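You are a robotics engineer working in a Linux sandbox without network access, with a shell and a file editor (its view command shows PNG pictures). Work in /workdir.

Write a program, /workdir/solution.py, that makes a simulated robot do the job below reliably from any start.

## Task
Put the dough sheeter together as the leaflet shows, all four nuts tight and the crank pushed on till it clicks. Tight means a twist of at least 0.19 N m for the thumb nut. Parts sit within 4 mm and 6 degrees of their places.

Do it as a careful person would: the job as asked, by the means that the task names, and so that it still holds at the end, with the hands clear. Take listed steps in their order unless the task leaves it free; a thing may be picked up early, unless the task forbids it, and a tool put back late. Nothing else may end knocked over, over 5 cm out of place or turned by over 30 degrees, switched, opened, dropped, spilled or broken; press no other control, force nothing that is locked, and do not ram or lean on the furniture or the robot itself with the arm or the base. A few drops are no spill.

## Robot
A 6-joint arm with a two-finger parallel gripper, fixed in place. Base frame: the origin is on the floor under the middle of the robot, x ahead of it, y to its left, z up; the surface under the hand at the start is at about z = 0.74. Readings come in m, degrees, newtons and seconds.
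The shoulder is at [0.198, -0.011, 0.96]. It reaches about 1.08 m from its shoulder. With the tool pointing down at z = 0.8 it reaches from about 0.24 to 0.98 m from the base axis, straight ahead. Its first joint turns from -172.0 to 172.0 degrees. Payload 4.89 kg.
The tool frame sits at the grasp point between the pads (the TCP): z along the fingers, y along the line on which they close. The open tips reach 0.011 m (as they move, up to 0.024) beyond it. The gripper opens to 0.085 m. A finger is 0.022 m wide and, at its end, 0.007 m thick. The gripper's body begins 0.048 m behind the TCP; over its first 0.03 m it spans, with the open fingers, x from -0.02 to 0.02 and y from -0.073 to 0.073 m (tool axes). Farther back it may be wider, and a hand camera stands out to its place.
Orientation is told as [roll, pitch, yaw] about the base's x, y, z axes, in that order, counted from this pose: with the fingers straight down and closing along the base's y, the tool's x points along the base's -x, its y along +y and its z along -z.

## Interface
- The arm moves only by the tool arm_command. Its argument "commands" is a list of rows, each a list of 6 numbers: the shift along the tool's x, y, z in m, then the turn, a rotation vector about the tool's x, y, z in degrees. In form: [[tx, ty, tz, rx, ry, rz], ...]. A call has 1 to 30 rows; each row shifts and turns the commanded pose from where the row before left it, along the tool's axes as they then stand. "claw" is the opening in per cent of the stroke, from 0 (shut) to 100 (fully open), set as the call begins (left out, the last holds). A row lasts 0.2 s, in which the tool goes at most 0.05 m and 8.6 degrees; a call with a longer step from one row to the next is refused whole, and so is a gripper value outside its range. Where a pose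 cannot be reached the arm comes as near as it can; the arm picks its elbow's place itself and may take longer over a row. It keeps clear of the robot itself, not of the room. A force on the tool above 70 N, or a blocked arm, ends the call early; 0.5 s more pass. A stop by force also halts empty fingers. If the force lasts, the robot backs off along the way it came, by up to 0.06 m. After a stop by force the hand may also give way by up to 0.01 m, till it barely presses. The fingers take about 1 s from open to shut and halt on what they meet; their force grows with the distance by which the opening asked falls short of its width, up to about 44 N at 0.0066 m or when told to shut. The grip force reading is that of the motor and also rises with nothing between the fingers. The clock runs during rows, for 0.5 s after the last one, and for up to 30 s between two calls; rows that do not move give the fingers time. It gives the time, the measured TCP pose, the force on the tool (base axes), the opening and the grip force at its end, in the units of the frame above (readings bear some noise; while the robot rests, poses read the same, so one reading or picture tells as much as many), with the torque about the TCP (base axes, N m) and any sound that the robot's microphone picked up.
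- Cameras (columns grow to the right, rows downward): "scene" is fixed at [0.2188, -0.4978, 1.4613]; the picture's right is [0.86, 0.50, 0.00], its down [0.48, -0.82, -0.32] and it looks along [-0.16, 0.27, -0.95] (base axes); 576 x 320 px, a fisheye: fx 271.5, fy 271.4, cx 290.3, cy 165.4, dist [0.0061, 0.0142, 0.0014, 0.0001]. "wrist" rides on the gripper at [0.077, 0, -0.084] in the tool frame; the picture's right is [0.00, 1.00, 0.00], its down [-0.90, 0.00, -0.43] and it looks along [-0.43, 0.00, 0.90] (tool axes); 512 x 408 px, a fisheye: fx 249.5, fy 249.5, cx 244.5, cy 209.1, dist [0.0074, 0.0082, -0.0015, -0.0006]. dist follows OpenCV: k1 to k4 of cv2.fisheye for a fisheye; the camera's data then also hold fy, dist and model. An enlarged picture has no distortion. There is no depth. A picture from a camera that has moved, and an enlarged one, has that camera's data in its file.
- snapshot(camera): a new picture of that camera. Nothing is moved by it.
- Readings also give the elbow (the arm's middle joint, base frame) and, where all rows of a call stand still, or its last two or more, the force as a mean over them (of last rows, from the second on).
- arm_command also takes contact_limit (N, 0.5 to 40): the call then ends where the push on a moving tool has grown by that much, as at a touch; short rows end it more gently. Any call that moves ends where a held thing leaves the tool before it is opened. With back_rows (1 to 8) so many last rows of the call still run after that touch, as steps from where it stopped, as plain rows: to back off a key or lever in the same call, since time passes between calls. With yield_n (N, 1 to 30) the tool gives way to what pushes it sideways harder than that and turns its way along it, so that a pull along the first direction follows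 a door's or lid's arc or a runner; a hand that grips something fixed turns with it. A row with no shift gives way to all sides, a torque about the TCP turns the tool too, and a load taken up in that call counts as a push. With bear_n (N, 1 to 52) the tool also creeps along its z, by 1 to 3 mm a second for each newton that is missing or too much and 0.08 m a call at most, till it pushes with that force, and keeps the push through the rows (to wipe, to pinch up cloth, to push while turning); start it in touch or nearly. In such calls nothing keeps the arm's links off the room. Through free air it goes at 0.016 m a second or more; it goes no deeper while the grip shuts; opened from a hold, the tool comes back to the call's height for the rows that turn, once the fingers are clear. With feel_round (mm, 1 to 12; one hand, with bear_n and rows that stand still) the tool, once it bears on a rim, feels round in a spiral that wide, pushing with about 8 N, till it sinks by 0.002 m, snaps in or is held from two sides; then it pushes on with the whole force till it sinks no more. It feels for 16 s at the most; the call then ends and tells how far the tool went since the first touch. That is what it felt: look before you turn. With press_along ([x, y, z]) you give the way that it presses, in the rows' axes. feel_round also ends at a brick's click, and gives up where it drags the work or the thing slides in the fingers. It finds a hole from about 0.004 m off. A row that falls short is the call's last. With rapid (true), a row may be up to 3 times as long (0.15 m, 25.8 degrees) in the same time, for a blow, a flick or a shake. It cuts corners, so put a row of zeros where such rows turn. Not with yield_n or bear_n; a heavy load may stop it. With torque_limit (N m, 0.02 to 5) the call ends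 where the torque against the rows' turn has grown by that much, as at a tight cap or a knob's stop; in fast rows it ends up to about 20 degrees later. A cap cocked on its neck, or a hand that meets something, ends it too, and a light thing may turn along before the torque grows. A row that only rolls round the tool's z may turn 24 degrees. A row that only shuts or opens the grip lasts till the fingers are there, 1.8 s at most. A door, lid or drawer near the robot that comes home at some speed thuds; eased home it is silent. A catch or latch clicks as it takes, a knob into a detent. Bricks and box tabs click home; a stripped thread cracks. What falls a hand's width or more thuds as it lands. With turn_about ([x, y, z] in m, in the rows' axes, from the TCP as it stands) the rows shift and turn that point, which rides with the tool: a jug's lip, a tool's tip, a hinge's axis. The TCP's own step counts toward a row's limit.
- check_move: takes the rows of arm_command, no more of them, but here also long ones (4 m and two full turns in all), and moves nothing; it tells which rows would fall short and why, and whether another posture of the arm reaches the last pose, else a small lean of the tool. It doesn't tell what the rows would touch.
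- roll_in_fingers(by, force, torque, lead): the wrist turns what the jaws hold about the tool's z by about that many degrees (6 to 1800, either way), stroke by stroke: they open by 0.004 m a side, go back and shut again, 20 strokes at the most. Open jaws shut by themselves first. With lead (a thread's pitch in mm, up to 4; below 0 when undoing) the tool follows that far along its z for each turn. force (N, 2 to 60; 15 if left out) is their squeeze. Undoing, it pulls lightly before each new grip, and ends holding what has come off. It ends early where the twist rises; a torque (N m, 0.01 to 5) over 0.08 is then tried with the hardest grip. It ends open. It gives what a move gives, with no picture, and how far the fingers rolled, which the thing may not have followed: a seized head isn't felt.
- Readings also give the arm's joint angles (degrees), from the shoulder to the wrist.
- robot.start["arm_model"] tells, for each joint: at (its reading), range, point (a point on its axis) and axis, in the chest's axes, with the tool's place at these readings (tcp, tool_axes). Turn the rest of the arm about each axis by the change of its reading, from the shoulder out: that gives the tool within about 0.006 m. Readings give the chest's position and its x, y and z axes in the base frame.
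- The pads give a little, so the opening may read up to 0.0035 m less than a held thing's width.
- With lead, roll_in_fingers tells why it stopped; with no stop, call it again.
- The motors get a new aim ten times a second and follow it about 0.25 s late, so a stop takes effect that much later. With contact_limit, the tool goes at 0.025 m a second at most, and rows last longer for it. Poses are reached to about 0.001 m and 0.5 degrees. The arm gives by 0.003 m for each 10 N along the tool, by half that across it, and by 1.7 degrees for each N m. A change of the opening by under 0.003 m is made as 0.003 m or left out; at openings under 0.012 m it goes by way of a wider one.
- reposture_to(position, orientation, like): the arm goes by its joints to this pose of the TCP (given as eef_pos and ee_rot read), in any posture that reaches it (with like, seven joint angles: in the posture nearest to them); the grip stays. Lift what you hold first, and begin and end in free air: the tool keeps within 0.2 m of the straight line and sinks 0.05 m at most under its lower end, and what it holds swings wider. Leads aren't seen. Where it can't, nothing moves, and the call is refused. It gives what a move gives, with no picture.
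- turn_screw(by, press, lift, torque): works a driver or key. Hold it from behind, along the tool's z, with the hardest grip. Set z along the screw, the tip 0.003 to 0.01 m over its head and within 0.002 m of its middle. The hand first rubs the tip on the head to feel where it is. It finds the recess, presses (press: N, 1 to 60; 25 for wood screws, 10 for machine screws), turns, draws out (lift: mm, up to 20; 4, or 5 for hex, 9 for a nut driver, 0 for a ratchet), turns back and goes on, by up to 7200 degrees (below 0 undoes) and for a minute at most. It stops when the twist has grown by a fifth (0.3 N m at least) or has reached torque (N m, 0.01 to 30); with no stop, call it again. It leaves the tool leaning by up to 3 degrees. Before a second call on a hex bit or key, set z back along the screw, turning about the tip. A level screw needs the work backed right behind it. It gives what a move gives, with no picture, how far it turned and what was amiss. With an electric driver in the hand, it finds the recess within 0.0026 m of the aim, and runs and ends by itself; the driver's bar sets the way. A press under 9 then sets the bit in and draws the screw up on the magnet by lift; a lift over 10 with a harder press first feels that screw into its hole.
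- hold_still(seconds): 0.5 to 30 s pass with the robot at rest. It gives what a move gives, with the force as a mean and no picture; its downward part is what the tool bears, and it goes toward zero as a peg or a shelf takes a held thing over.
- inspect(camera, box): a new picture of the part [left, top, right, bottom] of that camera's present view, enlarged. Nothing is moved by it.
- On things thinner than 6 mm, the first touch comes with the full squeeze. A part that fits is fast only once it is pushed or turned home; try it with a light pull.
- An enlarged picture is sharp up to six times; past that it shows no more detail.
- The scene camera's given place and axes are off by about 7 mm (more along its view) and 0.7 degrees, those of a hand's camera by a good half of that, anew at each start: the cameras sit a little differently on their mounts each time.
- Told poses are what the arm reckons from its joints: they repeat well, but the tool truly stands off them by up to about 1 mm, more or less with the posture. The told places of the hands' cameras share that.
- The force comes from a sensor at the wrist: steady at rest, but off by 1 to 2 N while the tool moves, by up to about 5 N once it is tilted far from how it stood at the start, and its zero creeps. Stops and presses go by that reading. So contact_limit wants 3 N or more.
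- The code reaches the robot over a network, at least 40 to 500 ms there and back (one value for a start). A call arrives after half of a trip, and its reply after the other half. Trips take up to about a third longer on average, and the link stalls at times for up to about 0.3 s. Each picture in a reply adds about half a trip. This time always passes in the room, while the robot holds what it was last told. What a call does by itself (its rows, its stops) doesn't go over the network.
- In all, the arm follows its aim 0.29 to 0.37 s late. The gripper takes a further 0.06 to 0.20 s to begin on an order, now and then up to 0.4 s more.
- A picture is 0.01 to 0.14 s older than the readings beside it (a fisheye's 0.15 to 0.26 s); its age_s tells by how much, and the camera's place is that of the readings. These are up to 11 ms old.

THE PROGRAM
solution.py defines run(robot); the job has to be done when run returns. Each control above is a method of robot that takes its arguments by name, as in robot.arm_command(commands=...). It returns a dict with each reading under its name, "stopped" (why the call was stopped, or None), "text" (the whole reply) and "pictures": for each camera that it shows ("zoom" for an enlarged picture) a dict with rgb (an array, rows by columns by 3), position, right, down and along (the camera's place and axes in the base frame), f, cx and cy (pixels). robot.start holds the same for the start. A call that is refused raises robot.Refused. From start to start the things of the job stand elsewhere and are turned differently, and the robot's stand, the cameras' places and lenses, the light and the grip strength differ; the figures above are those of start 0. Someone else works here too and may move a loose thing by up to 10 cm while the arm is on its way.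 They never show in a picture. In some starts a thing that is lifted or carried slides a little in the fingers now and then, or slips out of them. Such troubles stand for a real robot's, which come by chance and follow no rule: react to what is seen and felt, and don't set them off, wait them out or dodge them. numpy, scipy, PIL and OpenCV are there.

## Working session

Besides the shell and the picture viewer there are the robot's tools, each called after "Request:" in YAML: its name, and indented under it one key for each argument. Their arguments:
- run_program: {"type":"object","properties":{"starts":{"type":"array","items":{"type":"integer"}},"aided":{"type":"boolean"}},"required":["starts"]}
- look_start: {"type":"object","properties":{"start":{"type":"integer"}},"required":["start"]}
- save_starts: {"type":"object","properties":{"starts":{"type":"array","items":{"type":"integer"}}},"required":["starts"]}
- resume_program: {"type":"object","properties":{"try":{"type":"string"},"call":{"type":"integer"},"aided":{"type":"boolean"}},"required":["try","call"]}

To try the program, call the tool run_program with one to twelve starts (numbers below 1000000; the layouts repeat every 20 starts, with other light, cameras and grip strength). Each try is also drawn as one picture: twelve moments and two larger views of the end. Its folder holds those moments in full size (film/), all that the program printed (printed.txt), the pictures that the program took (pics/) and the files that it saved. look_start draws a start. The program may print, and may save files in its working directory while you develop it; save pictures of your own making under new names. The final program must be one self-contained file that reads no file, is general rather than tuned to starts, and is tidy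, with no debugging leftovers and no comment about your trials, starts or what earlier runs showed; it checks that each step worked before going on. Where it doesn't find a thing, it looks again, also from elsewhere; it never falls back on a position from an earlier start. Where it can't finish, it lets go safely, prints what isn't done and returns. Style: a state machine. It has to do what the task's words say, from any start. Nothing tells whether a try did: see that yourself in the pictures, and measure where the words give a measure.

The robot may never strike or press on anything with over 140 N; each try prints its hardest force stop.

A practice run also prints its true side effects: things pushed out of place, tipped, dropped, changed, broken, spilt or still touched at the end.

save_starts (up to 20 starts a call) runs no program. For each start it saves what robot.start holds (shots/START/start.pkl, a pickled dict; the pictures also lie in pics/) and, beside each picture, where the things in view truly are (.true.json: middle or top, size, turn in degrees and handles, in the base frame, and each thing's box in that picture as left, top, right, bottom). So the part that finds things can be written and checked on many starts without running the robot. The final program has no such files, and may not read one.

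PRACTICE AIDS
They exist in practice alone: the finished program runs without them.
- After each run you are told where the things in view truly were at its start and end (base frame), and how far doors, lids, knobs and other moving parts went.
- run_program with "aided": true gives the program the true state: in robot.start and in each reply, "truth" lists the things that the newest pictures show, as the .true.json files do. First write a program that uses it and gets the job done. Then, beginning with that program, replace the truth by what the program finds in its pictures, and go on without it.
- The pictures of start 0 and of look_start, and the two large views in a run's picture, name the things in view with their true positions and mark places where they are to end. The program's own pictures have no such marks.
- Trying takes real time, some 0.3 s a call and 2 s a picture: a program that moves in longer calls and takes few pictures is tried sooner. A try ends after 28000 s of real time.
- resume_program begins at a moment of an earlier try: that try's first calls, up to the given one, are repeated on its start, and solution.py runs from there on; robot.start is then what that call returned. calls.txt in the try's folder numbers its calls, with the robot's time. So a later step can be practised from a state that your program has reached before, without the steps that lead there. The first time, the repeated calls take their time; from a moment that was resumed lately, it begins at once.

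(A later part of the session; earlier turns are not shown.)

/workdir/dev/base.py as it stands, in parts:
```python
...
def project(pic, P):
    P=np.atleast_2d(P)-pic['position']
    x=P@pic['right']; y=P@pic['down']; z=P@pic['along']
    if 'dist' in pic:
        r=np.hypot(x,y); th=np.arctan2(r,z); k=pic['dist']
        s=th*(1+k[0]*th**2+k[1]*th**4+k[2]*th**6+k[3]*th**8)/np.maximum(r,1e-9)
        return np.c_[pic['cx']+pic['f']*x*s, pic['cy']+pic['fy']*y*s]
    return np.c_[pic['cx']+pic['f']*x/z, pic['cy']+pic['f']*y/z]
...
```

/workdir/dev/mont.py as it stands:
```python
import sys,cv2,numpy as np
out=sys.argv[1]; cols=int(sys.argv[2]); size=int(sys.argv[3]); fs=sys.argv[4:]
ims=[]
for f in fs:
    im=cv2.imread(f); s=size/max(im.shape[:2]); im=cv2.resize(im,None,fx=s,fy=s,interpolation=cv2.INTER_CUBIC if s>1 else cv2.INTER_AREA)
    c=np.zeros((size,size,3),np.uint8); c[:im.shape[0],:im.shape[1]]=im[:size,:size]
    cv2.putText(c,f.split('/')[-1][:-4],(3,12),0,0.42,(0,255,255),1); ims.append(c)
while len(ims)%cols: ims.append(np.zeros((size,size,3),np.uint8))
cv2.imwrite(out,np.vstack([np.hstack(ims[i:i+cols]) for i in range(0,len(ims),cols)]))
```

Request:
run_program:
  starts: [19]
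  aided: true

```text
start 19: the program ran to its end; ended at 130 s after 105 calls; force stops 0; side effects: none; picture: runs/006_start19/film.png
truly, at the start (base frame, m): sheeter frame middle [0.434, -0.428, 0.811], turned -133.0 degrees; short bearing block middle [0.449, -0.08, 0.752], turned 29.0 degrees; tall bearing block middle [0.392, -0.191, 0.763], turned -150.0 degrees; clamp bar middle [0.632, -0.248, 0.751], turned -30.0 degrees; short bearing block middle [0.303, -0.554, 0.752], turned 4.0 degrees; tall bearing block middle [0.051, -0.491, 0.763], turned 50.0 degrees; clamp bar middle [0.248, -0.411, 0.751], turned 114.0 degrees; white roller middle [0.601, -0.178, 0.771], turned -50.0 degrees; blue roller middle [0.542, -0.117, 0.771], turned -50.0 degrees; green dough table middle [0.804, -0.242, 0.753], turned -108.0 degrees; white dough table middle [0.171, -0.619, 0.753], turned 57.0 degrees; finger guard middle [0.088, -0.541, 0.756], turned -135.0 degrees; thumb nut middle [0.377, -0.582, 0.749], turned 118.0 degrees; thumb nut middle [0.493, -0.569, 0.749], turned -123.0 degrees; thumb nut middle [0.396, -0.638, 0.749], turned -161.0 degrees; thumb nut middle [0.145, -0.399, 0.749], turned -121.0 degrees
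truly, at the end (base frame, m): sheeter frame middle [0.434, -0.428, 0.811], turned -133.0 degrees; short bearing block middle [0.449, -0.08, 0.752], turned 29.0 degrees; tall bearing block middle [0.392, -0.191, 0.763], turned -150.0 degrees; clamp bar middle [0.632, -0.248, 0.751], turned -30.0 degrees; short bearing block middle [0.303, -0.554, 0.752], turned 4.0 degrees; tall bearing block middle [0.051, -0.491, 0.763], turned 50.0 degrees; clamp bar middle [0.248, -0.411, 0.751], turned 114.0 degrees; white roller middle [0.601, -0.178, 0.771], turned -50.0 degrees; blue roller middle [0.542, -0.117, 0.771], turned -50.0 degrees; green dough table middle [0.804, -0.242, 0.753], turned -108.0 degrees; white dough table middle [0.171, -0.619, 0.753], turned 57.0 degrees; finger guard middle [0.088, -0.541, 0.756], turned -135.0 degrees; thumb nut middle [0.377, -0.582, 0.749], turned 118.0 degrees; thumb nut middle [0.493, -0.569, 0.749], turned -123.0 degrees; thumb nut middle [0.396, -0.638, 0.749], turned -161.0 degrees; thumb nut middle [0.145, -0.399, 0.749], turned -121.0 degrees
51 []
go [ 0.4116 -0.1984  0.8876] -> [ 0.412  -0.1981  0.8876] [-0.3, 40.1, 44.7] F [-0.5, -1.5, 1.9] q [-27.3, 10.8, 0.0, 124.8, 121.4, 127.9, -67.2] w 0.0851 []
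go [ 0.335  -0.2407  0.9221] -> [ 0.3346 -0.2414  0.9217] [0.2, -9.7, -90.2] F [0.5, -0.6, 0.1] q [-59.5, -14.7, 0.0, 139.8, 133.5, 94.7, 30.3] w 0.0851 []
go [ 0.3346 -0.2414  1.05  ] -> [ 0.335  -0.2408  1.0502] [-0.3, 0.1, -44.9] F [-0.3, 0.1, 0.1] q [-62.5, -20.0, 0.0, 119.8, 99.8, 90.3, -17.6] w 0.0851 []
go [ 0.5025 -0.2113  0.9081] -> [ 0.5029 -0.2112  0.9081] [-0.2, 17.1, -44.8] F [-1.0, 0.3, 0.5] q [-41.7, 15.1, 0.0, 105.8, 103.8, 89.3, 3.0] w 0.0851 []
go [ 0.4548 -0.1637  0.9145] -> [ 0.4546 -0.1637  0.9149] [0.1, -10.3, -45.2] F [0.7, 0.0, -0.2] q [-40.3, -5.2, 0.0, 134.4, 139.5, 90.8, 4.8] w 0.0851 []
go [ 0.4347 -0.207   0.9088] -> [ 0.4356 -0.2065  0.9088] [0.0, -20.2, 39.8] F [1.0, 1.0, -1.1] q [-59.2, -3.3, 0.0, 131.6, 124.9, 70.1, -99.6] w 0.0851 []
go [ 0.3818 -0.2514  0.8604] -> [ 0.3811 -0.2516  0.8601] [-0.5, 49.9, -140.3] F [1.4, 2.2, -2.9] q [-83.1, 8.9, 0.0, 133.2, 108.9, 50.3, 44.7] w 0.0851 []
go [ 0.5441 -0.2529  0.87  ] -> [ 0.5442 -0.2531  0.8707] [0.0, 44.8, -45.0] F [-1.1, 1.2, 1.4] q [-42.6, 40.3, 0.0, 75.7, 71.2, 88.3, 1.7] w 0.0851 []
go [ 0.5442 -0.2531  1.05  ] -> [ 0.5433 -0.2525  1.0506] [0.2, -0.1, -45.0] F [-0.1, -0.4, -0.1] q [-41.9, 6.3, 0.0, 97.0, 103.3, 89.8, 3.1] w 0.0851 []
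go [ 0.4173 -0.515   0.9671] -> [ 0.4175 -0.5155  0.9667] [0.2, 17.0, -42.8] F [-0.3, 0.6, 0.9] q [-65.2, 29.6, 0.0, 75.8, 89.5, 96.2, -21.5] w 0.0848 []
go [ 0.3667 -0.4678  0.9743] -> [ 0.3666 -0.4673  0.9741] [-0.3, -14.9, -42.9] F [0.9, -0.7, -0.3] q [-73.9, 5.9, 0.0, 114.3, 133.2, 82.6, -30.1] w 0.0848 []
go [ 0.3605 -0.5069  0.9719] -> [ 0.3613 -0.5071  0.9721] [0.2, -20.0, 46.8] F [0.3, 1.3, -1.3] q [-79.2, 19.3, 0.0, 91.7, 98.7, 74.1, -127.7] w 0.0848 []
go [ 0.415  -0.4484  0.9671] -> [ 0.4143 -0.4478  0.9677] [-0.2, 17.0, 47.1] F [-0.5, -0.9, 1.2] q [-58.3, 13.8, 0.0, 103.9, 122.5, 106.3, -106.1] w 0.0848 []
go [ 0.4052 -0.4588  0.9719] -> [ 0.4118 -0.4518  0.9691] [17.6, 4.8, 117.5] F [0.1, -0.4, 0.9] q [-58.1, 14.6, 0.0, 102.4, 120.4, 107.9, -175.3] w 0.0851 []
go [ 0.4533 -0.4073  0.9226] -> [ 0.4539 -0.4067  0.9223] [0.0, 49.9, 47.0] F [-0.3, -1.7, 1.7] q [-40.8, 25.0, 0.0, 106.9, 129.3, 139.8, -86.5] w 0.0848 []
go [ 0.4539 -0.4067  1.05  ] -> [ 0.4543 -0.4076  1.0502] [0.0, -0.1, -45.1] F [-0.1, 0.0, -0.1] q [-59.6, 9.3, 0.0, 93.6, 103.0, 90.0, -14.6] w 0.0848 []
```

```bash
cd /workdir && R=runs/006_start19; cut -c1-130 $R/printed.txt | head -42; python3 dev/mont.py pics/m.png 4 500 $R/crank*.png $R/end*.png;  python3 dev/mont.py pics/m2.png 4 500 $R/tow*.png $R/fing{100,050,033,024,010,000}.png
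```

```text
go [ 0.3  -0.3   1.05] -> [ 0.3    -0.2989  1.0497] [-0.1, -0.2, -45.0] F [-0.2, 0.0, 0.0] q [-71.7, -17.3, 0.0, 118.2, 101.1, 90.
zero [0.2999, -0.2992, 1.0498] [0.1, -0.1, -45.1] [-0.2, -0.3, 0.1] 0.0851 3.2
zero [0.2999, -0.2992, 1.0498] [0.1, -0.1, -45.1] [-0.1, -0.3, 0.1] 0.0851 4.2
zero [0.2999, -0.2992, 1.0498] [0.1, -0.1, -45.1] [-0.1, -0.3, 0.0] 0.0851 5.1
hold [0.2999, -0.2993, 1.0498] [0.1, -0.1, -45.1] [-0.4, -0.3, 0.2] 0.0851 6.6
x+0.3 [0.2999, -0.2993, 1.0498] [0.1, -0.1, -45.1] [-0.1, -0.1, 0.2] 0.0851 7.6
x+0.3 [0.2999, -0.2992, 1.0498] [0.1, -0.1, -45.1] [0.0, -0.2, 0.2] 0.0851 8.5
x+0.3 [0.3, -0.2994, 1.0488] [0.1, -0.1, -45.1] [-0.1, -0.2, 0.2] 0.0851 9.4
x+0.3 [0.3, -0.2993, 1.0488] [0.1, -0.1, -45.1] [0.0, -0.2, 0.2] 0.0851 10.3
x+0.3 [0.3, -0.2993, 1.0488] [0.1, -0.1, -45.1] [0.0, -0.3, 0.1] 0.0851 11.2
y+0.3 [0.3, -0.2993, 1.0488] [0.1, -0.1, -45.1] [0.0, -0.2, 0.1] 0.0851 12.2
y+0.3 [0.3, -0.2993, 1.0488] [0.1, -0.1, -45.1] [0.0, 0.0, 0.2] 0.0851 13.1
y+0.3 [0.3, -0.2993, 1.0488] [0.1, -0.1, -45.1] [0.1, 0.0, 0.2] 0.0851 14.0
y+0.3 [0.3009, -0.2996, 1.0486] [0.1, -0.1, -45.1] [0.1, -0.2, 0.2] 0.0851 14.9
y+0.3 [0.3013, -0.2987, 1.0486] [0.1, -0.1, -45.1] [0.0, 0.0, 0.4] 0.0851 15.9
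y-0.3 [0.3013, -0.2988, 1.0486] [0.1, -0.1, -45.1] [-0.2, 0.0, 0.4] 0.0851 16.8
y-0.3 [0.301, -0.2997, 1.0488] [0.1, -0.1, -45.1] [0.0, -0.2, 0.1] 0.0851 17.7
y-0.3 [0.301, -0.2997, 1.0487] [0.1, -0.1, -45.1] [0.1, -0.1, 0.1] 0.0851 18.6
y-0.3 [0.3, -0.2992, 1.0487] [0.1, -0.1, -45.1] [0.0, -0.2, -0.1] 0.0851 19.6
y-0.3 [0.3, -0.2992, 1.0487] [0.1, -0.1, -45.1] [0.0, -0.2, -0.1] 0.0851 20.5
y+3 [0.3015, -0.2977, 1.0488] [0.0, -0.1, -45.1] [-0.3, -0.6, -0.1] 0.0851 21.4
y+3 [0.3044, -0.2954, 1.0487] [0.0, -0.1, -45.1] [-0.4, -0.5, 0.2] 0.0851 22.3
y+3 [0.3061, -0.2938, 1.0488] [0.0, -0.1, -45.1] [0.1, -0.7, 0.4] 0.0851 23.2
y-3 [0.3045, -0.2957, 1.0485] [0.1, -0.1, -45.1] [0.3, 0.0, 0.1] 0.0851 24.2
y-3 [0.3025, -0.298, 1.0482] [0.1, -0.1, -45.1] [0.0, 0.0, 0.1] 0.0851 25.1
y-3 [0.3001, -0.2997, 1.0483] [0.1, -0.1, -45.1] [0.3, 0.2, 0.0] 0.0851 26.0
rz.2 [0.3, -0.2997, 1.0483] [0.1, -0.1, -45.1] [0.2, 0.3, -0.1] 0.0851 26.9
rz.2 [0.3, -0.2997, 1.0483] [0.1, -0.1, -45.6] [0.2, 0.2, 0.2] 0.0851 27.9
rz.2 [0.3, -0.2997, 1.0483] [0.1, -0.1, -45.6] [0.3, 0.3, 0.1] 0.0851 28.8
go [ 0.3  -0.32  1.03] -> [ 0.3002 -0.3205  1.0304] [0.1, -0.1, -45.1] F [0.1, 0.0, 0.2] q [-72.8, -13.9, 0.0, 118.7, 104.9, 89.9,
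go [ 0.3  -0.32  1.03] -> [ 0.3002 -0.3195  1.0294] [-0.2, 0.3, -45.1] F [-0.1, 0.1, 0.2] q [-72.4, -13.7, 0.0, 118.6, 104.7, 90.3
go [ 0.3  -0.32  1.03] -> [ 0.3    -0.3205  1.0305] [0.1, -0.1, -45.1] F [0.2, 0.3, -0.1] q [-72.8, -13.9, 0.0, 118.7, 104.9, 89.9
go [ 0.3  -0.32  1.03] -> [ 0.2995 -0.3192  1.0292] [0.0, -0.1, -45.1] F [0.4, -0.3, 0.2] q [-72.8, -14.1, 0.0, 119.0, 105.0, 89.9
claw100 [0.2996, -0.3195, 1.0293] [0.0, -0.1, -45.1] [0.2, -0.1, 0.2] 0.0851 34.4
claw70 [0.2996, -0.3195, 1.0293] [0.0, -0.1, -44.6] [0.1, -0.1, 0.4] 0.0591 37.0
claw50 [0.2996, -0.3195, 1.0293] [0.0, -0.1, -44.6] [0.4, -0.2, 0.2] 0.0423 39.4
claw33 [0.2996, -0.3195, 1.0293] [0.0, -0.1, -44.6] [0.0, -0.4, 0.3] 0.0283 41.8
claw24 [0.2996, -0.3195, 1.0293] [0.0, -0.1, -44.6] [0.2, -0.3, 0.2] 0.0204 44.1
claw10 [0.2996, -0.3195, 1.0293] [0.1, -0.1, -44.6] [0.2, -0.1, 0.1] 0.0084 46.3
claw0 [0.2996, -0.3195, 1.0293] [0.0, -0.1, -44.6] [0.3, -0.1, 0.4] 0.0 48.7
go [ 0.368  -0.308   0.9191] -> [ 0.368  -0.3083  0.9193] [-0.3, 17.2, -45.2] F [-1.1, 0.5, 0.9] q [-60.2, 7.8, 0.0, 113.2, 104.5,
go [ 0.302  -0.308   0.9191] -> [ 0.3015 -0.3085  0.9185] [-0.1, 17.2, -135.0] F [0.8, 0.5, -0.9] q [-81.2, -5.7, 0.0, 128.9, 112.
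```

View /workdir/pics/m.png

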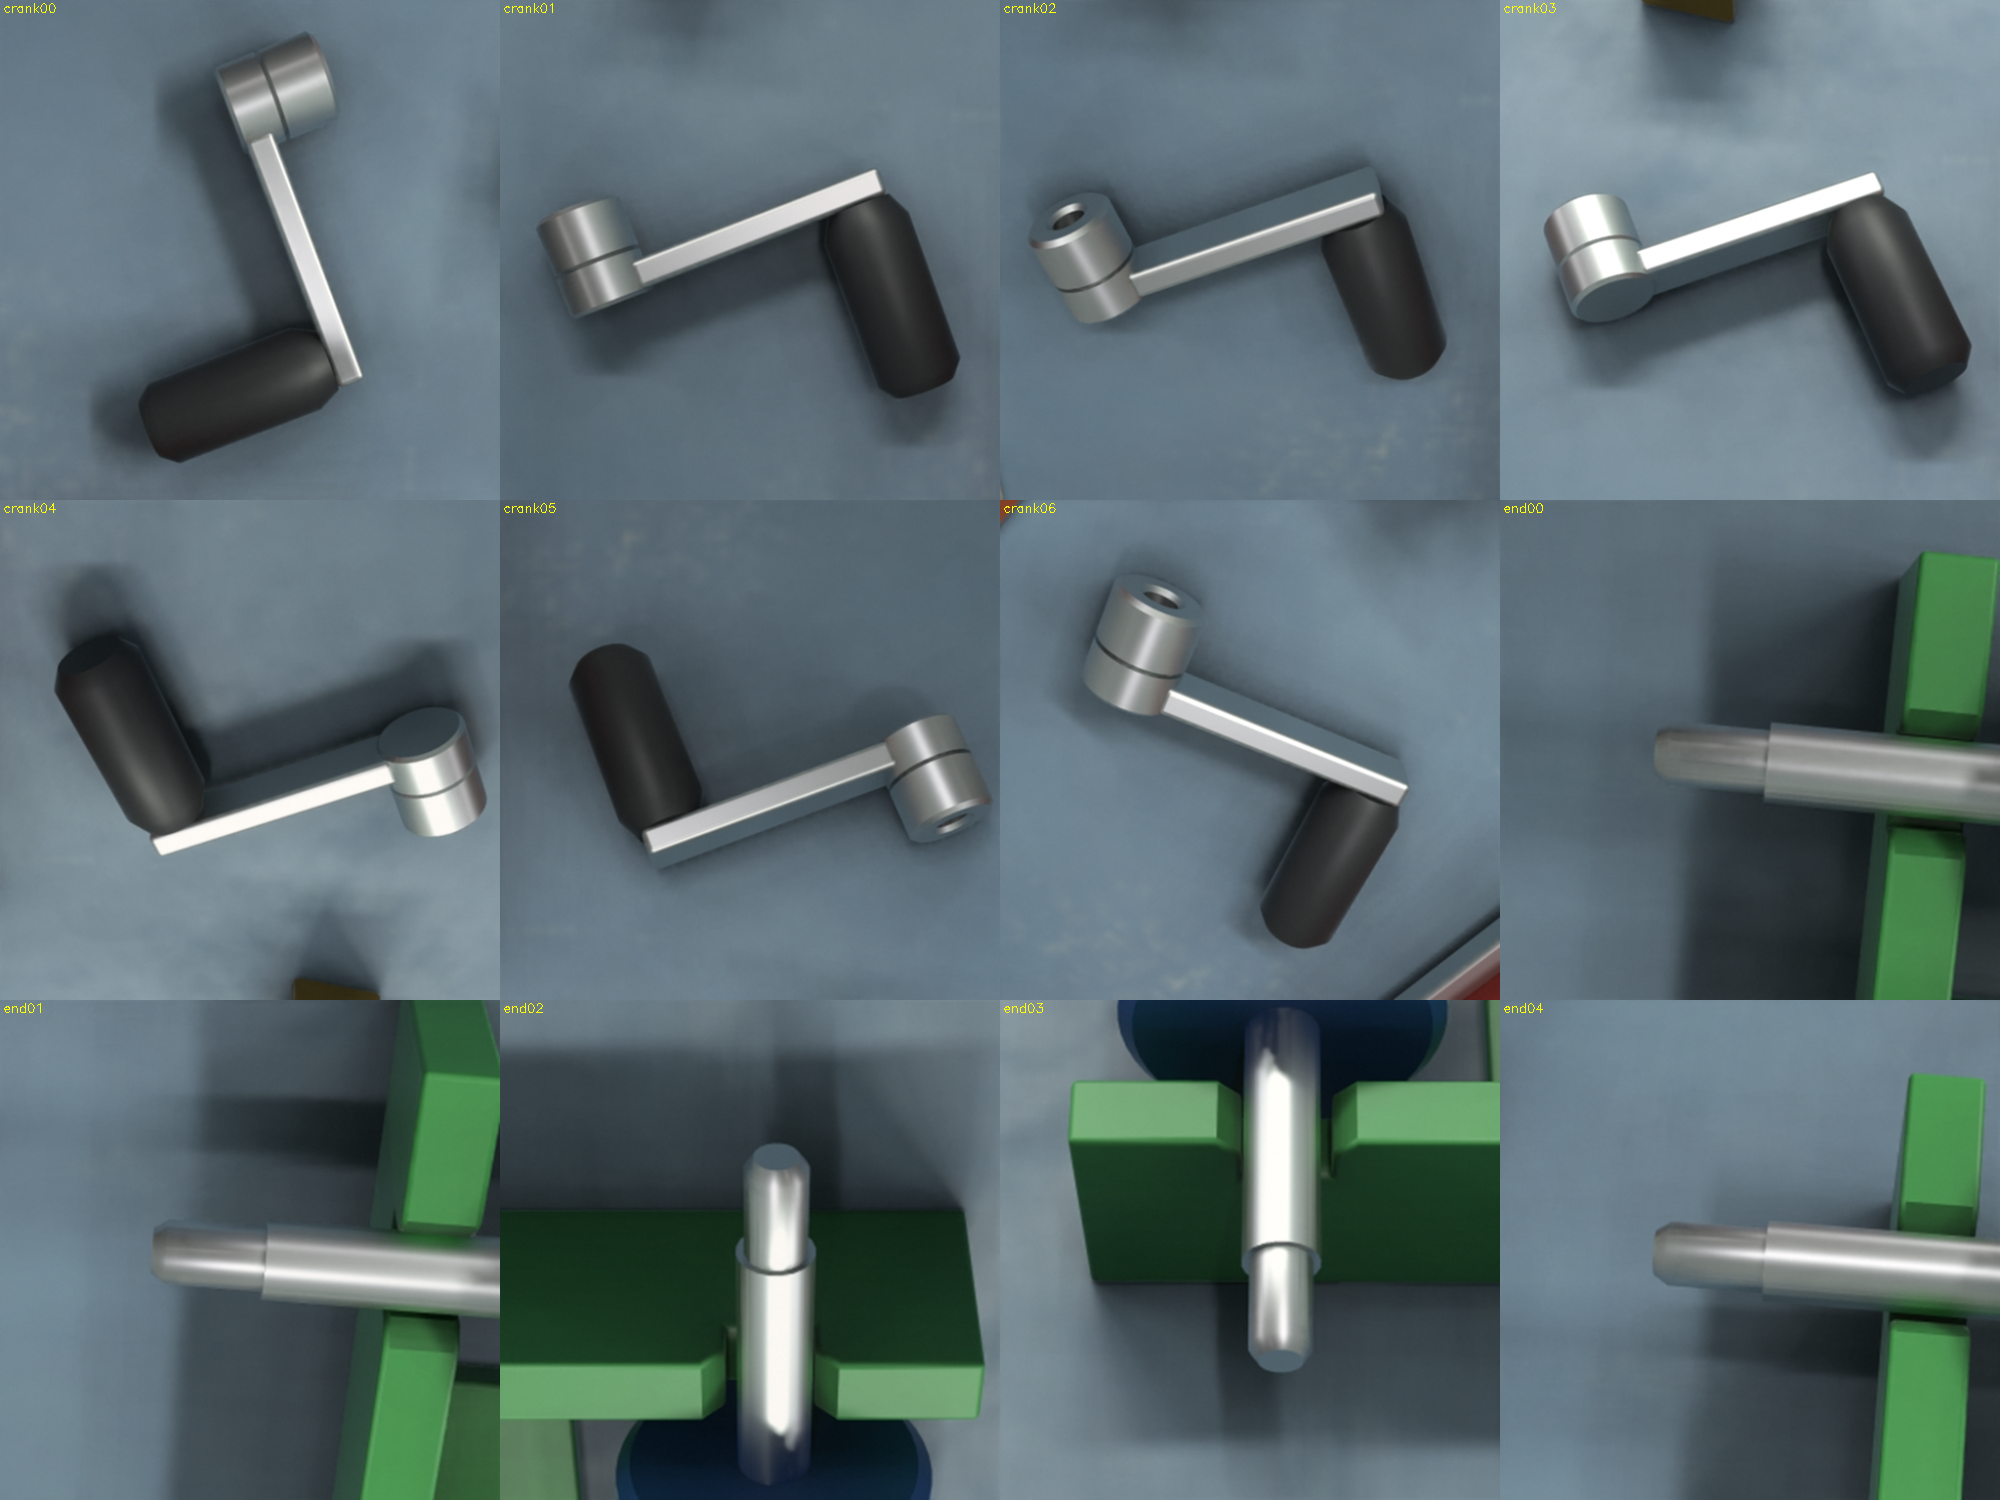

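View /workdir/pics/m2.png

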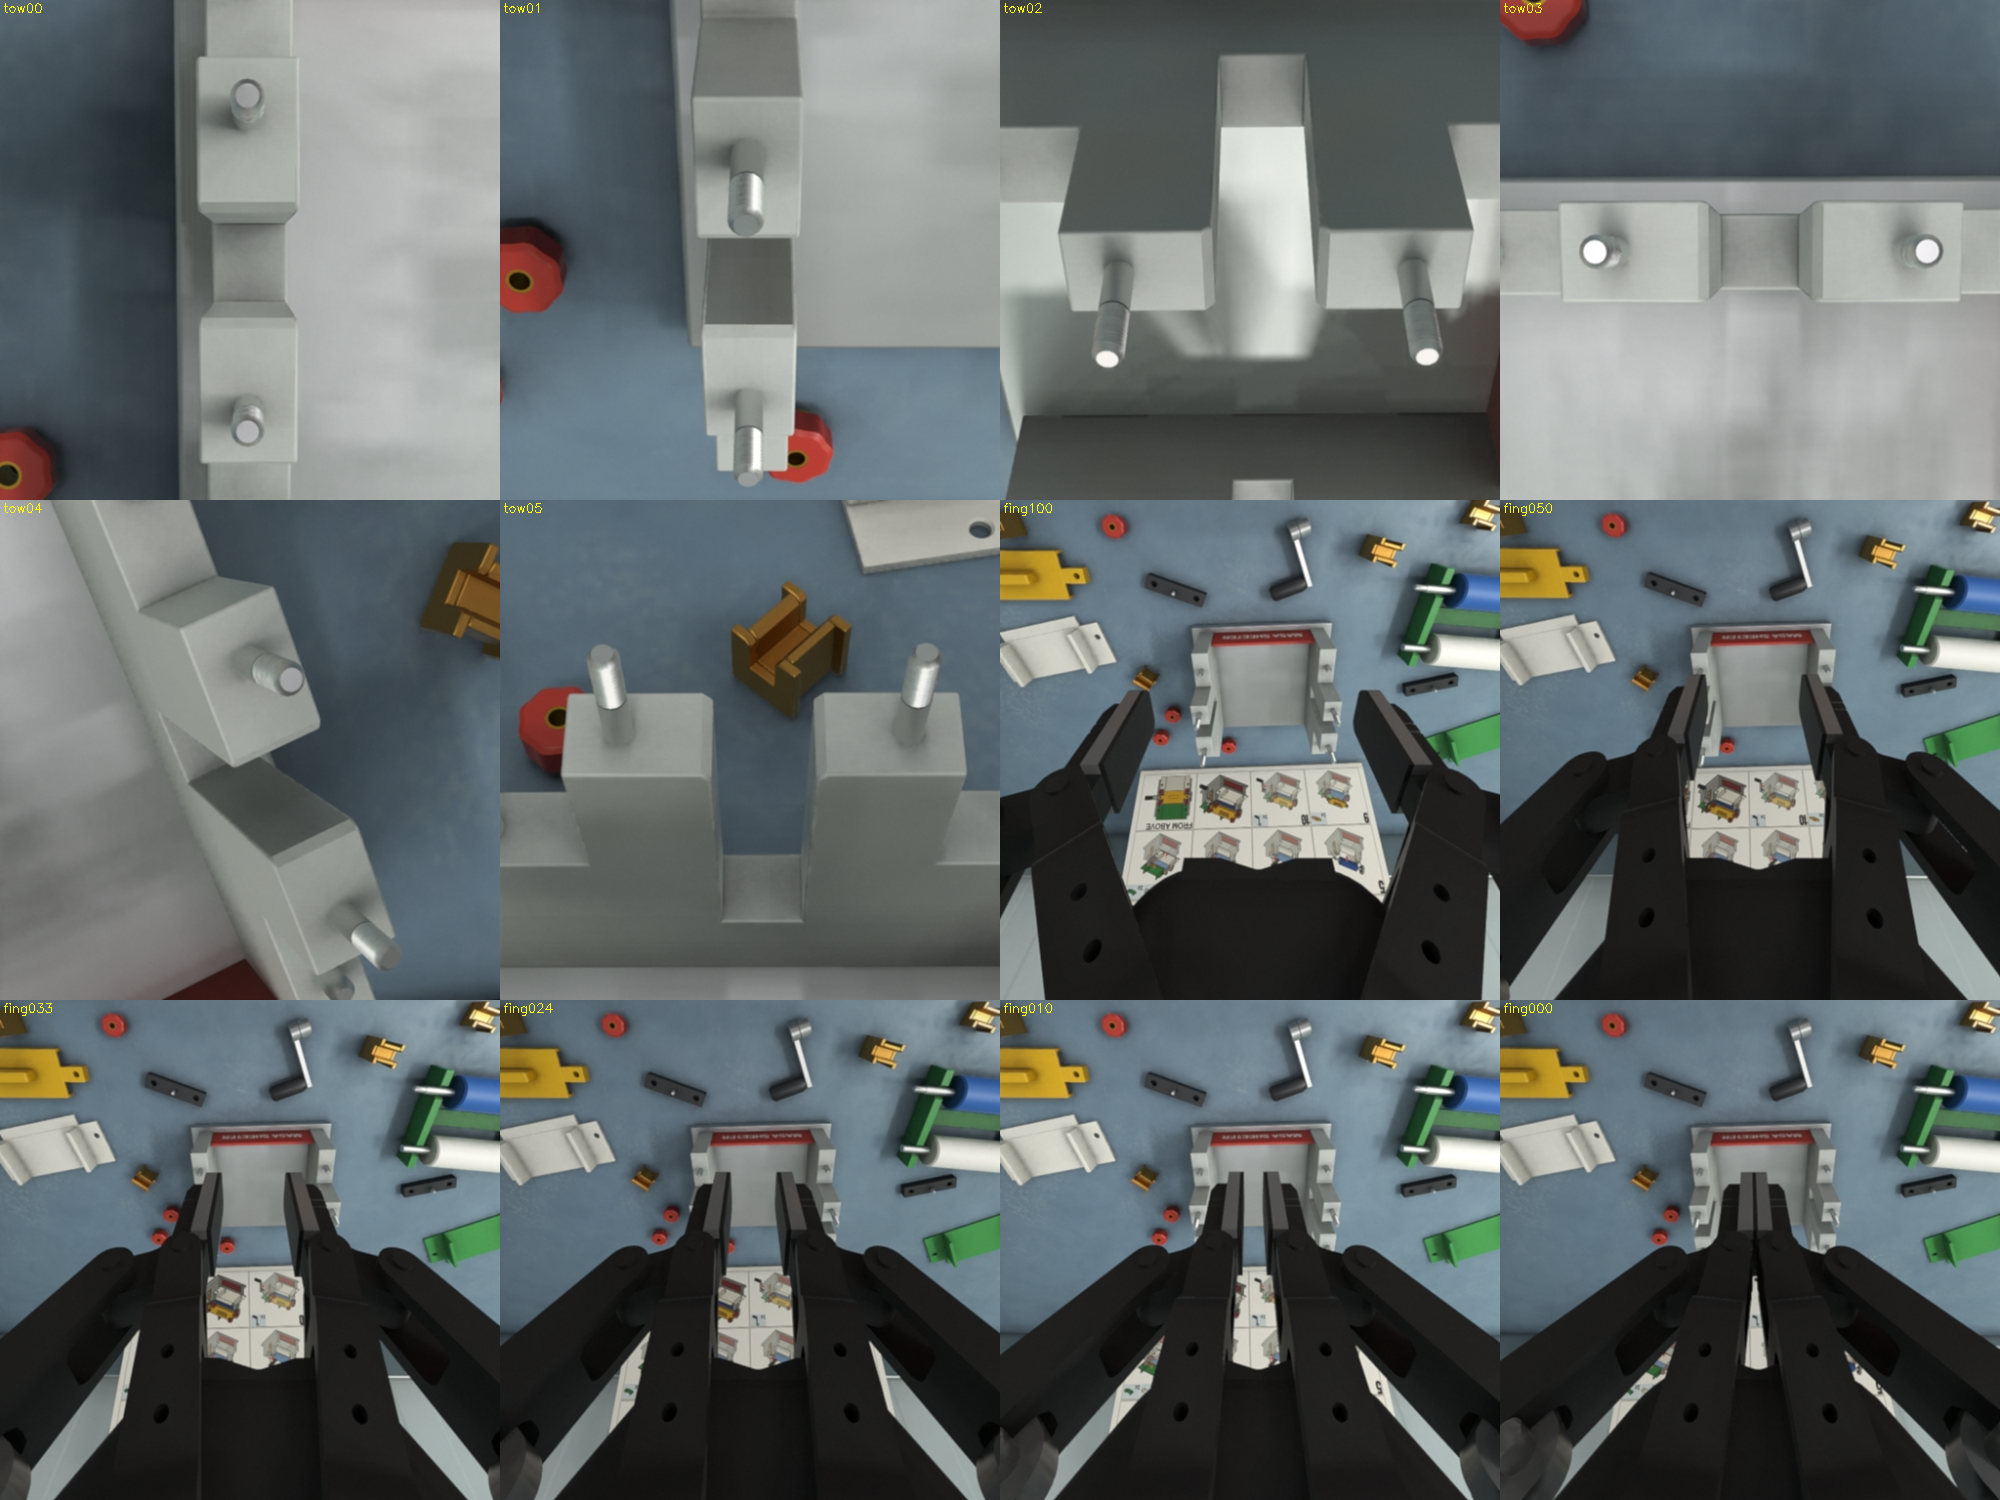

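```bash
mkdir -p /workdir/src && cd /workdir && cat > src/10_geometry.py <<'EOF'
import math

import cv2
import numpy as np
from scipy import ndimage
from scipy.spatial import ConvexHull
from scipy.spatial.transform import Rotation

MM = 0.001


# ---------------------------------------------------------------- poses (4 x 4 matrices)

def pose(t=(0, 0, 0), rot=None):
    m = np.eye(4)
    m[:3, 3] = t
    if rot is not None:
        m[:3, :3] = rot
    return m


def shift(x=0.0, y=0.0, z=0.0):
    return pose((x, y, z))


def turn(axis, degrees):
    return pose(rot=Rotation.from_euler(axis, degrees, degrees=True).as_matrix())


def twist(v):
    """Pose from a shift in m and a rotation vector in degrees."""
    return pose(v[:3], Rotation.from_rotvec(v[3:6], degrees=True).as_matrix())


def untwist(m):
    return np.r_[m[:3, 3], Rotation.from_matrix(m[:3, :3]).as_rotvec(degrees=True)]


def inverse(m):
    return pose(-m[:3, :3].T @ m[:3, 3], m[:3, :3].T)


def apply(m, points):
    return np.asarray(points, float) @ m[:3, :3].T + m[:3, 3]


def heading(m):
    return math.degrees(math.atan2(m[1, 0], m[0, 0]))


def wrap(degrees, period=360.0):
    return (degrees + period / 2) % period - period / 2


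def angle_between(a, b):
    return math.degrees(math.atan2(np.linalg.norm(np.cross(a, b)), np.dot(a, b)))


def flat_pose(x, y, z, yaw):
    return shift(x, y, z) @ turn("z", yaw)


# ---------------------------------------------------------------- shapes made of convex solids

def box(x0, x1, y0, y1, z0, z1):
    return np.array([(x, y, z) for x in (x0, x1) for y in (y0, y1) for z in (z0, z1)], float)


def prism_x(outline, x0, x1):
    return np.array([(x, y, z) for x in (x0, x1) for y, z in outline], float)


def circle(radius, x, y, z, sides=24):
    a = (np.arange(sides) + 0.5) * 2 * np.pi / sides
    return np.c_[x + radius * np.cos(a), y + radius * np.sin(a), np.full(sides, z)]


def lathe_z(profile, x=0.0, y=0.0, sides=24):
    return np.vstack([circle(r, x, y, z, sides) for z, r in profile])


def lathe_x(profile, y=0.0, z=0.0, sides=24):
    return lathe_z(profile, y, z, sides)[:, [2, 0, 1]]


class Shape:
    """A rigid thing: convex solids and hole rims (corner points in mm), with points along its edges."""

    def __init__(self, solids, rims=(), spacing=2.0):
        self.corners = np.vstack(list(solids) + list(rims)) * MM
        self.solids = [s * MM for s in solids]
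        self.planes, self.bounds = [], []
        edges, first = [], 0
        for solid in self.solids:
            hull = ConvexHull(solid)
            self.planes.append(np.unique(hull.equations.round(7), axis=0))
            middle = (solid.min(0) + solid.max(0)) / 2
            self.bounds.append((middle, np.linalg.norm(solid - middle, axis=1).max()))
            for i, (triangle, others) in enumerate(zip(hull.simplices, hull.neighbors)):
                for k, j in enumerate(others):
                    n1, n2 = hull.equations[i, :3], hull.equations[j, :3]
                    if j > i and n1 @ n2 < 0.9999:
                        a, b = np.delete(triangle, k) + first
                        edges.append((a, b, n1, n2, n1 @ n2 < 0.85))
            first += len(solid)
        up = np.array([0.0, 0.0, 1.0])
        for rim in rims:
            edges += [(first + i, first + (i + 1) % len(rim), up, up, True) for i in range(len(rim))]
            first += len(rim)
        self._sample(edges, spacing * MM)

    def _sample(self, edges, spacing):
        a, b, n1, n2, sharp = (np.array(column) for column in zip(*edges))
        lengths = np.linalg.norm(self.corners[b] - self.corners[a], axis=1)
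        counts = np.maximum(1, np.round(lengths / spacing)).astype(int)
        edge = np.repeat(np.arange(len(a)), counts)
        part = np.concatenate([(np.arange(n) + 0.5) / n for n in counts])
        a, b, n1, n2, sharp = a[edge], b[edge], n1[edge], n2[edge], sharp[edge]
        along = self.corners[b] - self.corners[a]
        points = self.corners[a] + along * part[:, None]
        on_face1, on_face2, outside = (self.contains(points + 0.3 * MM * d) for d in (n1 - n2, n2 - n1, n1 + n2))
        is_rim = (n1 * n2).sum(1) > 0.9999
        keep = is_rim | (~outside & ~(sharp & (on_face1 | on_face2))) | (sharp & outside & (on_face1 != on_face2))
        self.ends = np.c_[a, b, part][keep]
        self.points, self.n1, self.n2, self.sharp = points[keep], n1[keep], n2[keep], sharp[keep]
        self.tangents = (along / lengths[edge, None])[keep]
        self.weights = (lengths / counts / spacing)[edge][keep]

    def distance(self, points):
        """A lower bound of the distance from the shape; below zero inside it."""
        return np.min([(points @ p[:, :3].T + p[:, 3]).max(1) for p in self.planes], axis=0)

    def contains(self, points):
        return self.distance(points) < -0.02 * MM

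    def hides(self, points, eye):
        """Which points have some of the shape between them and the eye."""
        rays = eye - points
        lengths = np.linalg.norm(rays, axis=1)
        rays = rays / lengths[:, None]
        hidden = np.zeros(len(points), bool)
        for planes, (middle, radius) in zip(self.planes, self.bounds):
            near = np.flatnonzero(~hidden & (np.linalg.norm(np.cross(middle - points, rays), axis=1) < radius))
            if not len(near):
                continue
            height = points[near] @ planes[:, :3].T + planes[:, 3] + 0.06 * MM
            slope = rays[near] @ planes[:, :3].T
            slope[np.abs(slope) < 1e-9] = 1e-9
            crossing = -height / slope
            enter = np.maximum(np.where(slope < 0, crossing, -np.inf).max(1), 0)
            leave = np.minimum(np.where(slope > 0, crossing, np.inf).min(1), lengths[near])
            hidden[near] = leave > enter
        return hidden

    def edges_seen_from(self, eye):
        """Indices of the edge points that show from the eye, and whether each lies on an outline."""
        rays = eye - self.points
        front1, front2 = (rays * self.n1).sum(1) > 0, (rays * self.n2).sum(1) > 0
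        outline = front1 != front2
        index = np.flatnonzero(outline | (self.sharp & front1))
        index = index[~self.hides(self.points[index], eye)]
        return index, outline[index]
EOF
cat > src/30_vision.py <<'EOF'


# ---------------------------------------------------------------- pictures

MOUNT = pose((0.077, 0, -0.084), np.array([[0, -0.9028, -0.43], [1, 0, 0], [0, -0.43, 0.9028]]))
MOUNT[:3, :3] = Rotation.from_matrix(MOUNT[:3, :3]).as_matrix()


class View:
    """One picture with its lens and the place of its camera."""

    def __init__(self, picture, mount_error=None):
        axes = np.c_[picture["right"], picture["down"], picture["along"]]
        self.told = pose(picture["position"], Rotation.from_matrix(axes).as_matrix())
        self.camera = self.told if mount_error is None else self.told @ mount_error
        self.tool = self.told @ inverse(MOUNT)
        self.focal = np.array([picture["f"], picture.get("fy", picture["f"])], float)
        self.centre = np.array([picture["cx"], picture["cy"]], float)
        self.dist = np.array(picture["dist"], float) if "dist" in picture else None
        self.rgb = np.ascontiguousarray(picture["rgb"])
        self.size = np.array(self.rgb.shape[1::-1])
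        self.occluders = []
        self.tone = np.log(cv2.GaussianBlur(self.rgb.astype(np.float32), (0, 0), 0.8) + 25)

    def _bend(self, theta):
        return theta * np.polyval(np.r_[self.dist[::-1], 1], theta ** 2)

    def pixels(self, in_camera):
        xy, z = in_camera[..., :2], in_camera[..., 2:]
        if self.dist is None:
            return self.centre + self.focal * xy / np.maximum(z, 1e-3)
        r = np.maximum(np.linalg.norm(xy, axis=-1, keepdims=True), 1e-9)
        return self.centre + self.focal * xy / r * self._bend(np.arctan2(r, z))

    def project(self, points):
        return self.pixels(apply(inverse(self.camera), points))

    def inside(self, pixels, margin=2.0):
        return ((pixels >= margin) & (pixels <= self.size - 1 - margin)).all(-1)

    @staticmethod
    def sample(image, pixels):
        pixels = pixels.astype(np.float32)
        return cv2.remap(image, pixels[..., 0], pixels[..., 1], cv2.INTER_LINEAR, borderMode=cv2.BORDER_REPLICATE)


def edges_in_view(view, shape, in_camera, others=()):
    """The shape's visible edge points: their indices, pixels and normals in the picture."""
    index, _ = shape.edges_seen_from(inverse(in_camera)[:3, 3])
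    points = apply(in_camera, shape.points[index])
    keep = view.inside(view.pixels(points), 4) & (points[:, 2] > 0.02)
    for other, place in list(view.occluders) + list(others):
        back = inverse(place) @ view.camera
        keep[keep] = ~other.hides(apply(back, points[keep]), back[:3, 3])
    index, points = index[keep], points[keep]
    pixels = view.pixels(points)
    along = view.pixels(points + 0.2 * MM * shape.tangents[index] @ in_camera[:3, :3].T) - pixels
    length = np.maximum(np.linalg.norm(along, axis=1), 1e-9)
    keep = length > 0.25 * 0.2 * MM * view.focal[0] / np.linalg.norm(points, axis=1)
    return index[keep], pixels[keep], (along[:, ::-1] * (1, -1) / length[:, None])[keep]


def edge_steps(view, pixels, normals, reach):
    """Offsets along the normals, and strengths, of the colour steps within reach (pixels)."""
    offsets = np.arange(-math.ceil(reach) - 2, math.ceil(reach) + 3)
    line = pixels[:, None] + normals[:, None] * offsets[:, None]
    across = (normals[:, ::-1] * (1, -1))[:, None]
    profile = sum(view.sample(view.tone, line + across * k) for k in (-1.5, 0, 1.5)) / 3
    change = (profile[:, 2:] - profile[:, :-2]) / 2
    grey = change.mean(-1)
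    slope = np.sqrt(grey ** 2 + 3 * ((change - grey[..., None]) ** 2).sum(-1))
    left, middle, right = slope[:, :-2], slope[:, 1:-1], slope[:, 2:]
    peak = (middle > left) & (middle >= right)
    fine = 0.5 * (left - right) / np.minimum(left - 2 * middle + right, -1e-9)
    return offsets[2:-2] + np.where(peak, fine, 0), np.where(peak, middle, 0)


def trust(strength):
    return np.clip((strength - 0.008) / 0.04, 0, 1) * (0.7 + 0.3 * np.minimum(strength / 0.15, 1))


def fit_edges(views, shape, locate, sigmas, reaches, others=(), start=None):
    """Lay a shape's edges on those in the pictures.

    locate(params, k) gives the shape's pose in the camera of view k, sigmas the spread that each parameter
    may have, and reaches (m) how far the edges are looked for in each round. Returns the parameters and
    the share of the edges that were then found in their places.
    """
    sigmas = np.asarray(sigmas, float)
    free = np.flatnonzero(sigmas)
    params = np.zeros(len(sigmas)) if start is None else np.array(start, float)
    found = 0.0
    for reach in reaches:
        tracks = []
        for k, view in enumerate(views):
            in_camera = locate(params, k)
            index, pixels, normals = edges_in_view(view, shape, in_camera, others)
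            if len(index) < 8:
                continue
            points = shape.points[index]
            scale = view.focal[0] / np.linalg.norm(apply(in_camera, points), axis=1).mean()
            span = max(reach * scale, 2.5)
            offsets, strengths = edge_steps(view, pixels, normals, span)
            slopes = np.empty((len(index), len(free)))
            for column, i in enumerate(free):
                nudged = params.copy()
                nudged[i] += 0.01 * sigmas[i]
                slopes[:, column] = 100 * ((view.pixels(apply(locate(nudged, k), points)) - pixels) * normals).sum(1)
            tracks.append((offsets / scale, trust(strengths), slopes / scale, shape.weights[index],
                           np.full(len(index), span / scale)))
        if not tracks:
            return params, 0.0
        step = np.zeros(len(free))
        for narrowing in (0.6, 0.45, 0.35, 0.3):
            normal, right = np.eye(len(free)), -params[free] / sigmas[free]
            hits = total = 0.0
            for offsets, trusts, slopes, weights, span in tracks:
                width = (span * narrowing)[:, None]
                likely = trusts * np.exp(-0.5 * ((offsets - (slopes @ step)[:, None]) / width) ** 2)
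                rows, best = np.arange(len(likely)), likely.argmax(1)
                weighted = slopes * (weights * likely[rows, best] / (0.6 * MM) ** 2)[:, None]
                normal += weighted.T @ slopes
                right += weighted.T @ offsets[rows, best]
                hits += weights @ np.minimum(likely[rows, best] / 0.7, 1)
                total += weights.sum()
            step = np.linalg.solve(normal, right)
            found = hits / total
        params[free] += step * sigmas[free]
    return params, found


def fit_pose(views, shape, guess, sigmas, reaches=(3 * MM, 1.5 * MM, MM), others=()):
    """Refine a pose; sigmas are for shifts (m) and turns (degrees) along the shape's own axes."""
    starts = [inverse(view.camera) @ guess for view in views]
    params, found = fit_edges(views, shape, lambda p, k: starts[k] @ twist(p), sigmas, reaches, others)
    return guess @ twist(params), found
EOF
cat > dev/lib.py <<'EOF'
import glob,pickle,sys,os,json,time
for f in sorted(glob.glob('/workdir/src/[0-8]*.py')):
    exec(compile(open(f).read(),f,'exec'),globals())
def load(path,err=None):
    return View(pickle.load(open(path,'rb')),err)
def overlay(view,items,scale=1,col=(0,255,0)):
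    im=cv2.resize(view.rgb[...,::-1],None,fx=scale,fy=scale,interpolation=cv2.INTER_CUBIC).copy()
    for shape,P in items:
        idx,px,n=edges_in_view(view,shape,inverse(view.camera)@P)
        for p in (px+0.5)*scale-0.5: cv2.circle(im,(int(round(p[0]*16)),int(round(p[1]*16))),10,col,-1,cv2.LINE_AA,4)
    return im
def grid(ims,cols):
    h=max(i.shape[0] for i in ims); w=max(i.shape[1] for i in ims)
    ims=[cv2.copyMakeBorder(i,0,h-i.shape[0],0,w-i.shape[1],0) for i in ims]
    while len(ims)%cols: ims.append(np.zeros_like(ims[0]))
    return np.vstack([np.hstack(ims[i:i+cols]) for i in range(0,len(ims),cols)])
def verts(build,d):
    s,r=build(**d); return np.vstack(list(s)+list(r))*MM
def fit_dims(views,build,dims,P,sig,reaches,free=None,spacing=2.0,viewsig=0.4*MM,camsig=None,err=None):
    """joint fit of pose, dims, per view offsets and (optionally) the mount"""
    dims=dict(dims); keys=[k for k in dims if free is None or k in free]
    err=np.zeros(6) if err is None else err.copy(); off=np.zeros((len(views),3)); d0=dict(dims); pp=np.zeros(6)
    for reach in reaches:
        sh=Shape(*build(**dims),spacing=spacing); V0=verts(build,dims); dV=[(verts(build,{**dims,k:dims[k]+0.05})-V0)/0.05 for k in keys]
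        nk=len(keys); N=12+nk+3*len(views); tr=[]
        def loc(pp,err,off,k): return inverse(shift(*off[k])@views[k].told@twist(err))@P@twist(pp)
        for k,v in enumerate(views):
            M=loc(pp,err,off,k); v.camera=shift(*off[k])@v.told@twist(err)
            idx,px,n=edges_in_view(v,sh,M); pts=sh.points[idx]; sc=v.focal[0]/np.linalg.norm(apply(M,pts),axis=1).mean()
            span=max(reach*sc,2.5); o,s=edge_steps(v,px,n,span); J=np.zeros((len(idx),N))
            f=lambda M_,p_: ((v.pixels(apply(M_,p_))-px)*n).sum(1)/sc
            for i in range(6):
                e=np.zeros(6); e[i]=1e-5 if i<3 else 1e-3
                J[:,i]=f(loc(pp+e,err,off,k),pts)/e[i]; J[:,6+i]=f(loc(pp,err+e,off,k),pts)/e[i]
            a,b,t=sh.ends[idx].T; a=a.astype(int); b=b.astype(int)
            for i in range(nk): J[:,12+i]=f(M,pts+0.01*(dV[i][a]*(1-t[:,None])+dV[i][b]*t[:,None]))/0.01
            for i in range(3):
                o2=off.copy(); o2[k,i]+=1e-5; J[:,12+nk+3*k+i]=f(loc(pp,err,o2,k),pts)/1e-5
            tr.append((o/sc,trust(s),J,sh.weights[idx],span/sc))
        S=np.r_[np.maximum(sig,1e-9),camsig if camsig is not None else [1e-9]*6,[3.0]*nk,[viewsig]*3*len(views)]
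        cur=np.r_[pp,err if camsig is not None else np.zeros(6),[dims[k]-d0[k] for k in keys],off.ravel()]
        st=np.zeros(N)
        for nar in (0.6,0.45,0.35,0.3):
            H=np.eye(N); g=-cur/S; h=t_=0
            for o,t,J,w,span in tr:
                J=J*S; L=t*np.exp(-0.5*((o-(J@st)[:,None])/(span*nar))**2); r=np.arange(len(L)); b=L.argmax(1)
                W=J*(w*L[r,b]/(0.4*MM)**2)[:,None]; H+=W.T@J; g+=W.T@o[r,b]; h+=w@np.minimum(L[r,b]/0.7,1); t_+=w.sum()
            st=np.linalg.solve(H,g)
        st*=S; pp+=st[:6]; err+=st[6:12]; off+=st[12+nk:].reshape(-1,3)
        for i,k in enumerate(keys): dims[k]+=st[12+i]
    for k,v in enumerate(views): v.camera=shift(*off[k])@v.told@twist(err)
    return P@twist(pp),dims,err,off,h/t_
np.set_printoptions(precision=4,suppress=True,linewidth=160)
EOF
cat > dev/m_frame.py <<'EOF'
exec(open('/workdir/dev/lib.py').read())
def frame(bx=100,by=94,bz=8,wi=65,wo=85,wy=90,wz=70,sl=11,sz=35,ty=42,tz=112,ch=2.5,sy=31,st=142,py=66,pt=84,ry0=87,ry1=83,rz=42,sr=3,pr=3,cx=75):
    S=[box(-bx,bx,-by,by,0,bz),box(-wi,wi,-ry0,-ry1,bz,rz)]
    for s in (-1,1):
        S.append(box(s*wi,s*wo,-wy,wy,bz,sz))
        for t in (-1,1):
            S.append(box(s*wi,s*wo,t*ty,t*wy,sz,wz))
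            S.append(prism_x([(t*sl,sz),(t*ty,sz),(t*ty,tz),(t*(sl+ch),tz),(t*sl,tz-ch)],s*wi,s*wo))
            S.append(lathe_z([(tz,sr),(st-1,sr),(st,sr-0.8)],s*cx,t*sy,16))
            S.append(lathe_z([(wz,pr),(pt-2,pr),(pt,pr-1.2)],s*cx,t*py,16))
    return S,[]
import inspect
def defaults(f): return {k:float(v.default) for k,v in inspect.signature(f).parameters.items()}
if __name__=='__main__':
    V=[load(f) for f in sorted(glob.glob('/workdir/runs/005_start19/fr*.pkl'))]
    P=flat_pose(0.434,-0.428,0.74,-133)
    t=time.time()
    P,d,err,off,q=fit_dims(V,frame,defaults(frame),P,[.003,.003,0,0,0,1],np.array([8,6,5,4,3,2,1.5,1.5,1])*MM,camsig=[.004]*3+[.4]*3,spacing=3)
    print(time.time()-t,q,{k:round(v,2) for k,v in d.items()},err,off*1000,P[:3,3],heading(P))
    sh=Shape(*frame(**d),spacing=3)
    cv2.imwrite('/workdir/pics/m.png',grid([overlay(V[i],[(sh,P)],1.5) for i in (0,1,4,6)],2))
EOF
python3 dev/m_frame.py
```

```text
1.684753656387329 0.7885766439753982 {'bx': np.float64(111.4), 'by': np.float64(103.95), 'bz': np.float64(1.0), 'wi': np.float64(76.07), 'wo': np.float64(98.17), 'wy': np.float64(98.06), 'wz': np.float64(73.47), 'sl': np.float64(11.77), 'sz': np.float64(36.95), 'ty': np.float64(44.52), 'tz': np.float64(116.48), 'ch': np.float64(-0.11), 'sy': np.float64(32.44), 'st': np.float64(144.94), 'py': np.float64(71.5), 'pt': np.float64(87.12), 'ry0': np.float64(96.04), 'ry1': np.float64(91.77), 'rz': np.float64(41.14), 'sr': np.float64(3.22), 'pr': np.float64(3.77), 'cx': np.float64(87.07)} [-0.0017  0.0035 -0.0343  0.0225 -0.182  -0.0241] [[ 0.2868 -0.4388 -0.1097]
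 [-0.5595  1.0199 -0.2518]
 [ 0.0428 -0.7077 -3.3729]
 [-1.0081  0.1953 -0.7537]
 [-1.0701 -0.8368 -0.9681]
 [ 0.2808 -0.1296  0.2429]
 [ 1.7646  0.6583 -0.0757]
 [ 0.2865  1.1923  0.2584]
 [ 1.2688  0.5704  0.1862]
 [ 0.1547 -0.3238  0.087 ]
 [-1.4513 -1.1905 -0.7117]] [ 0.4342 -0.4285  0.74  ] -132.95274800169565
```

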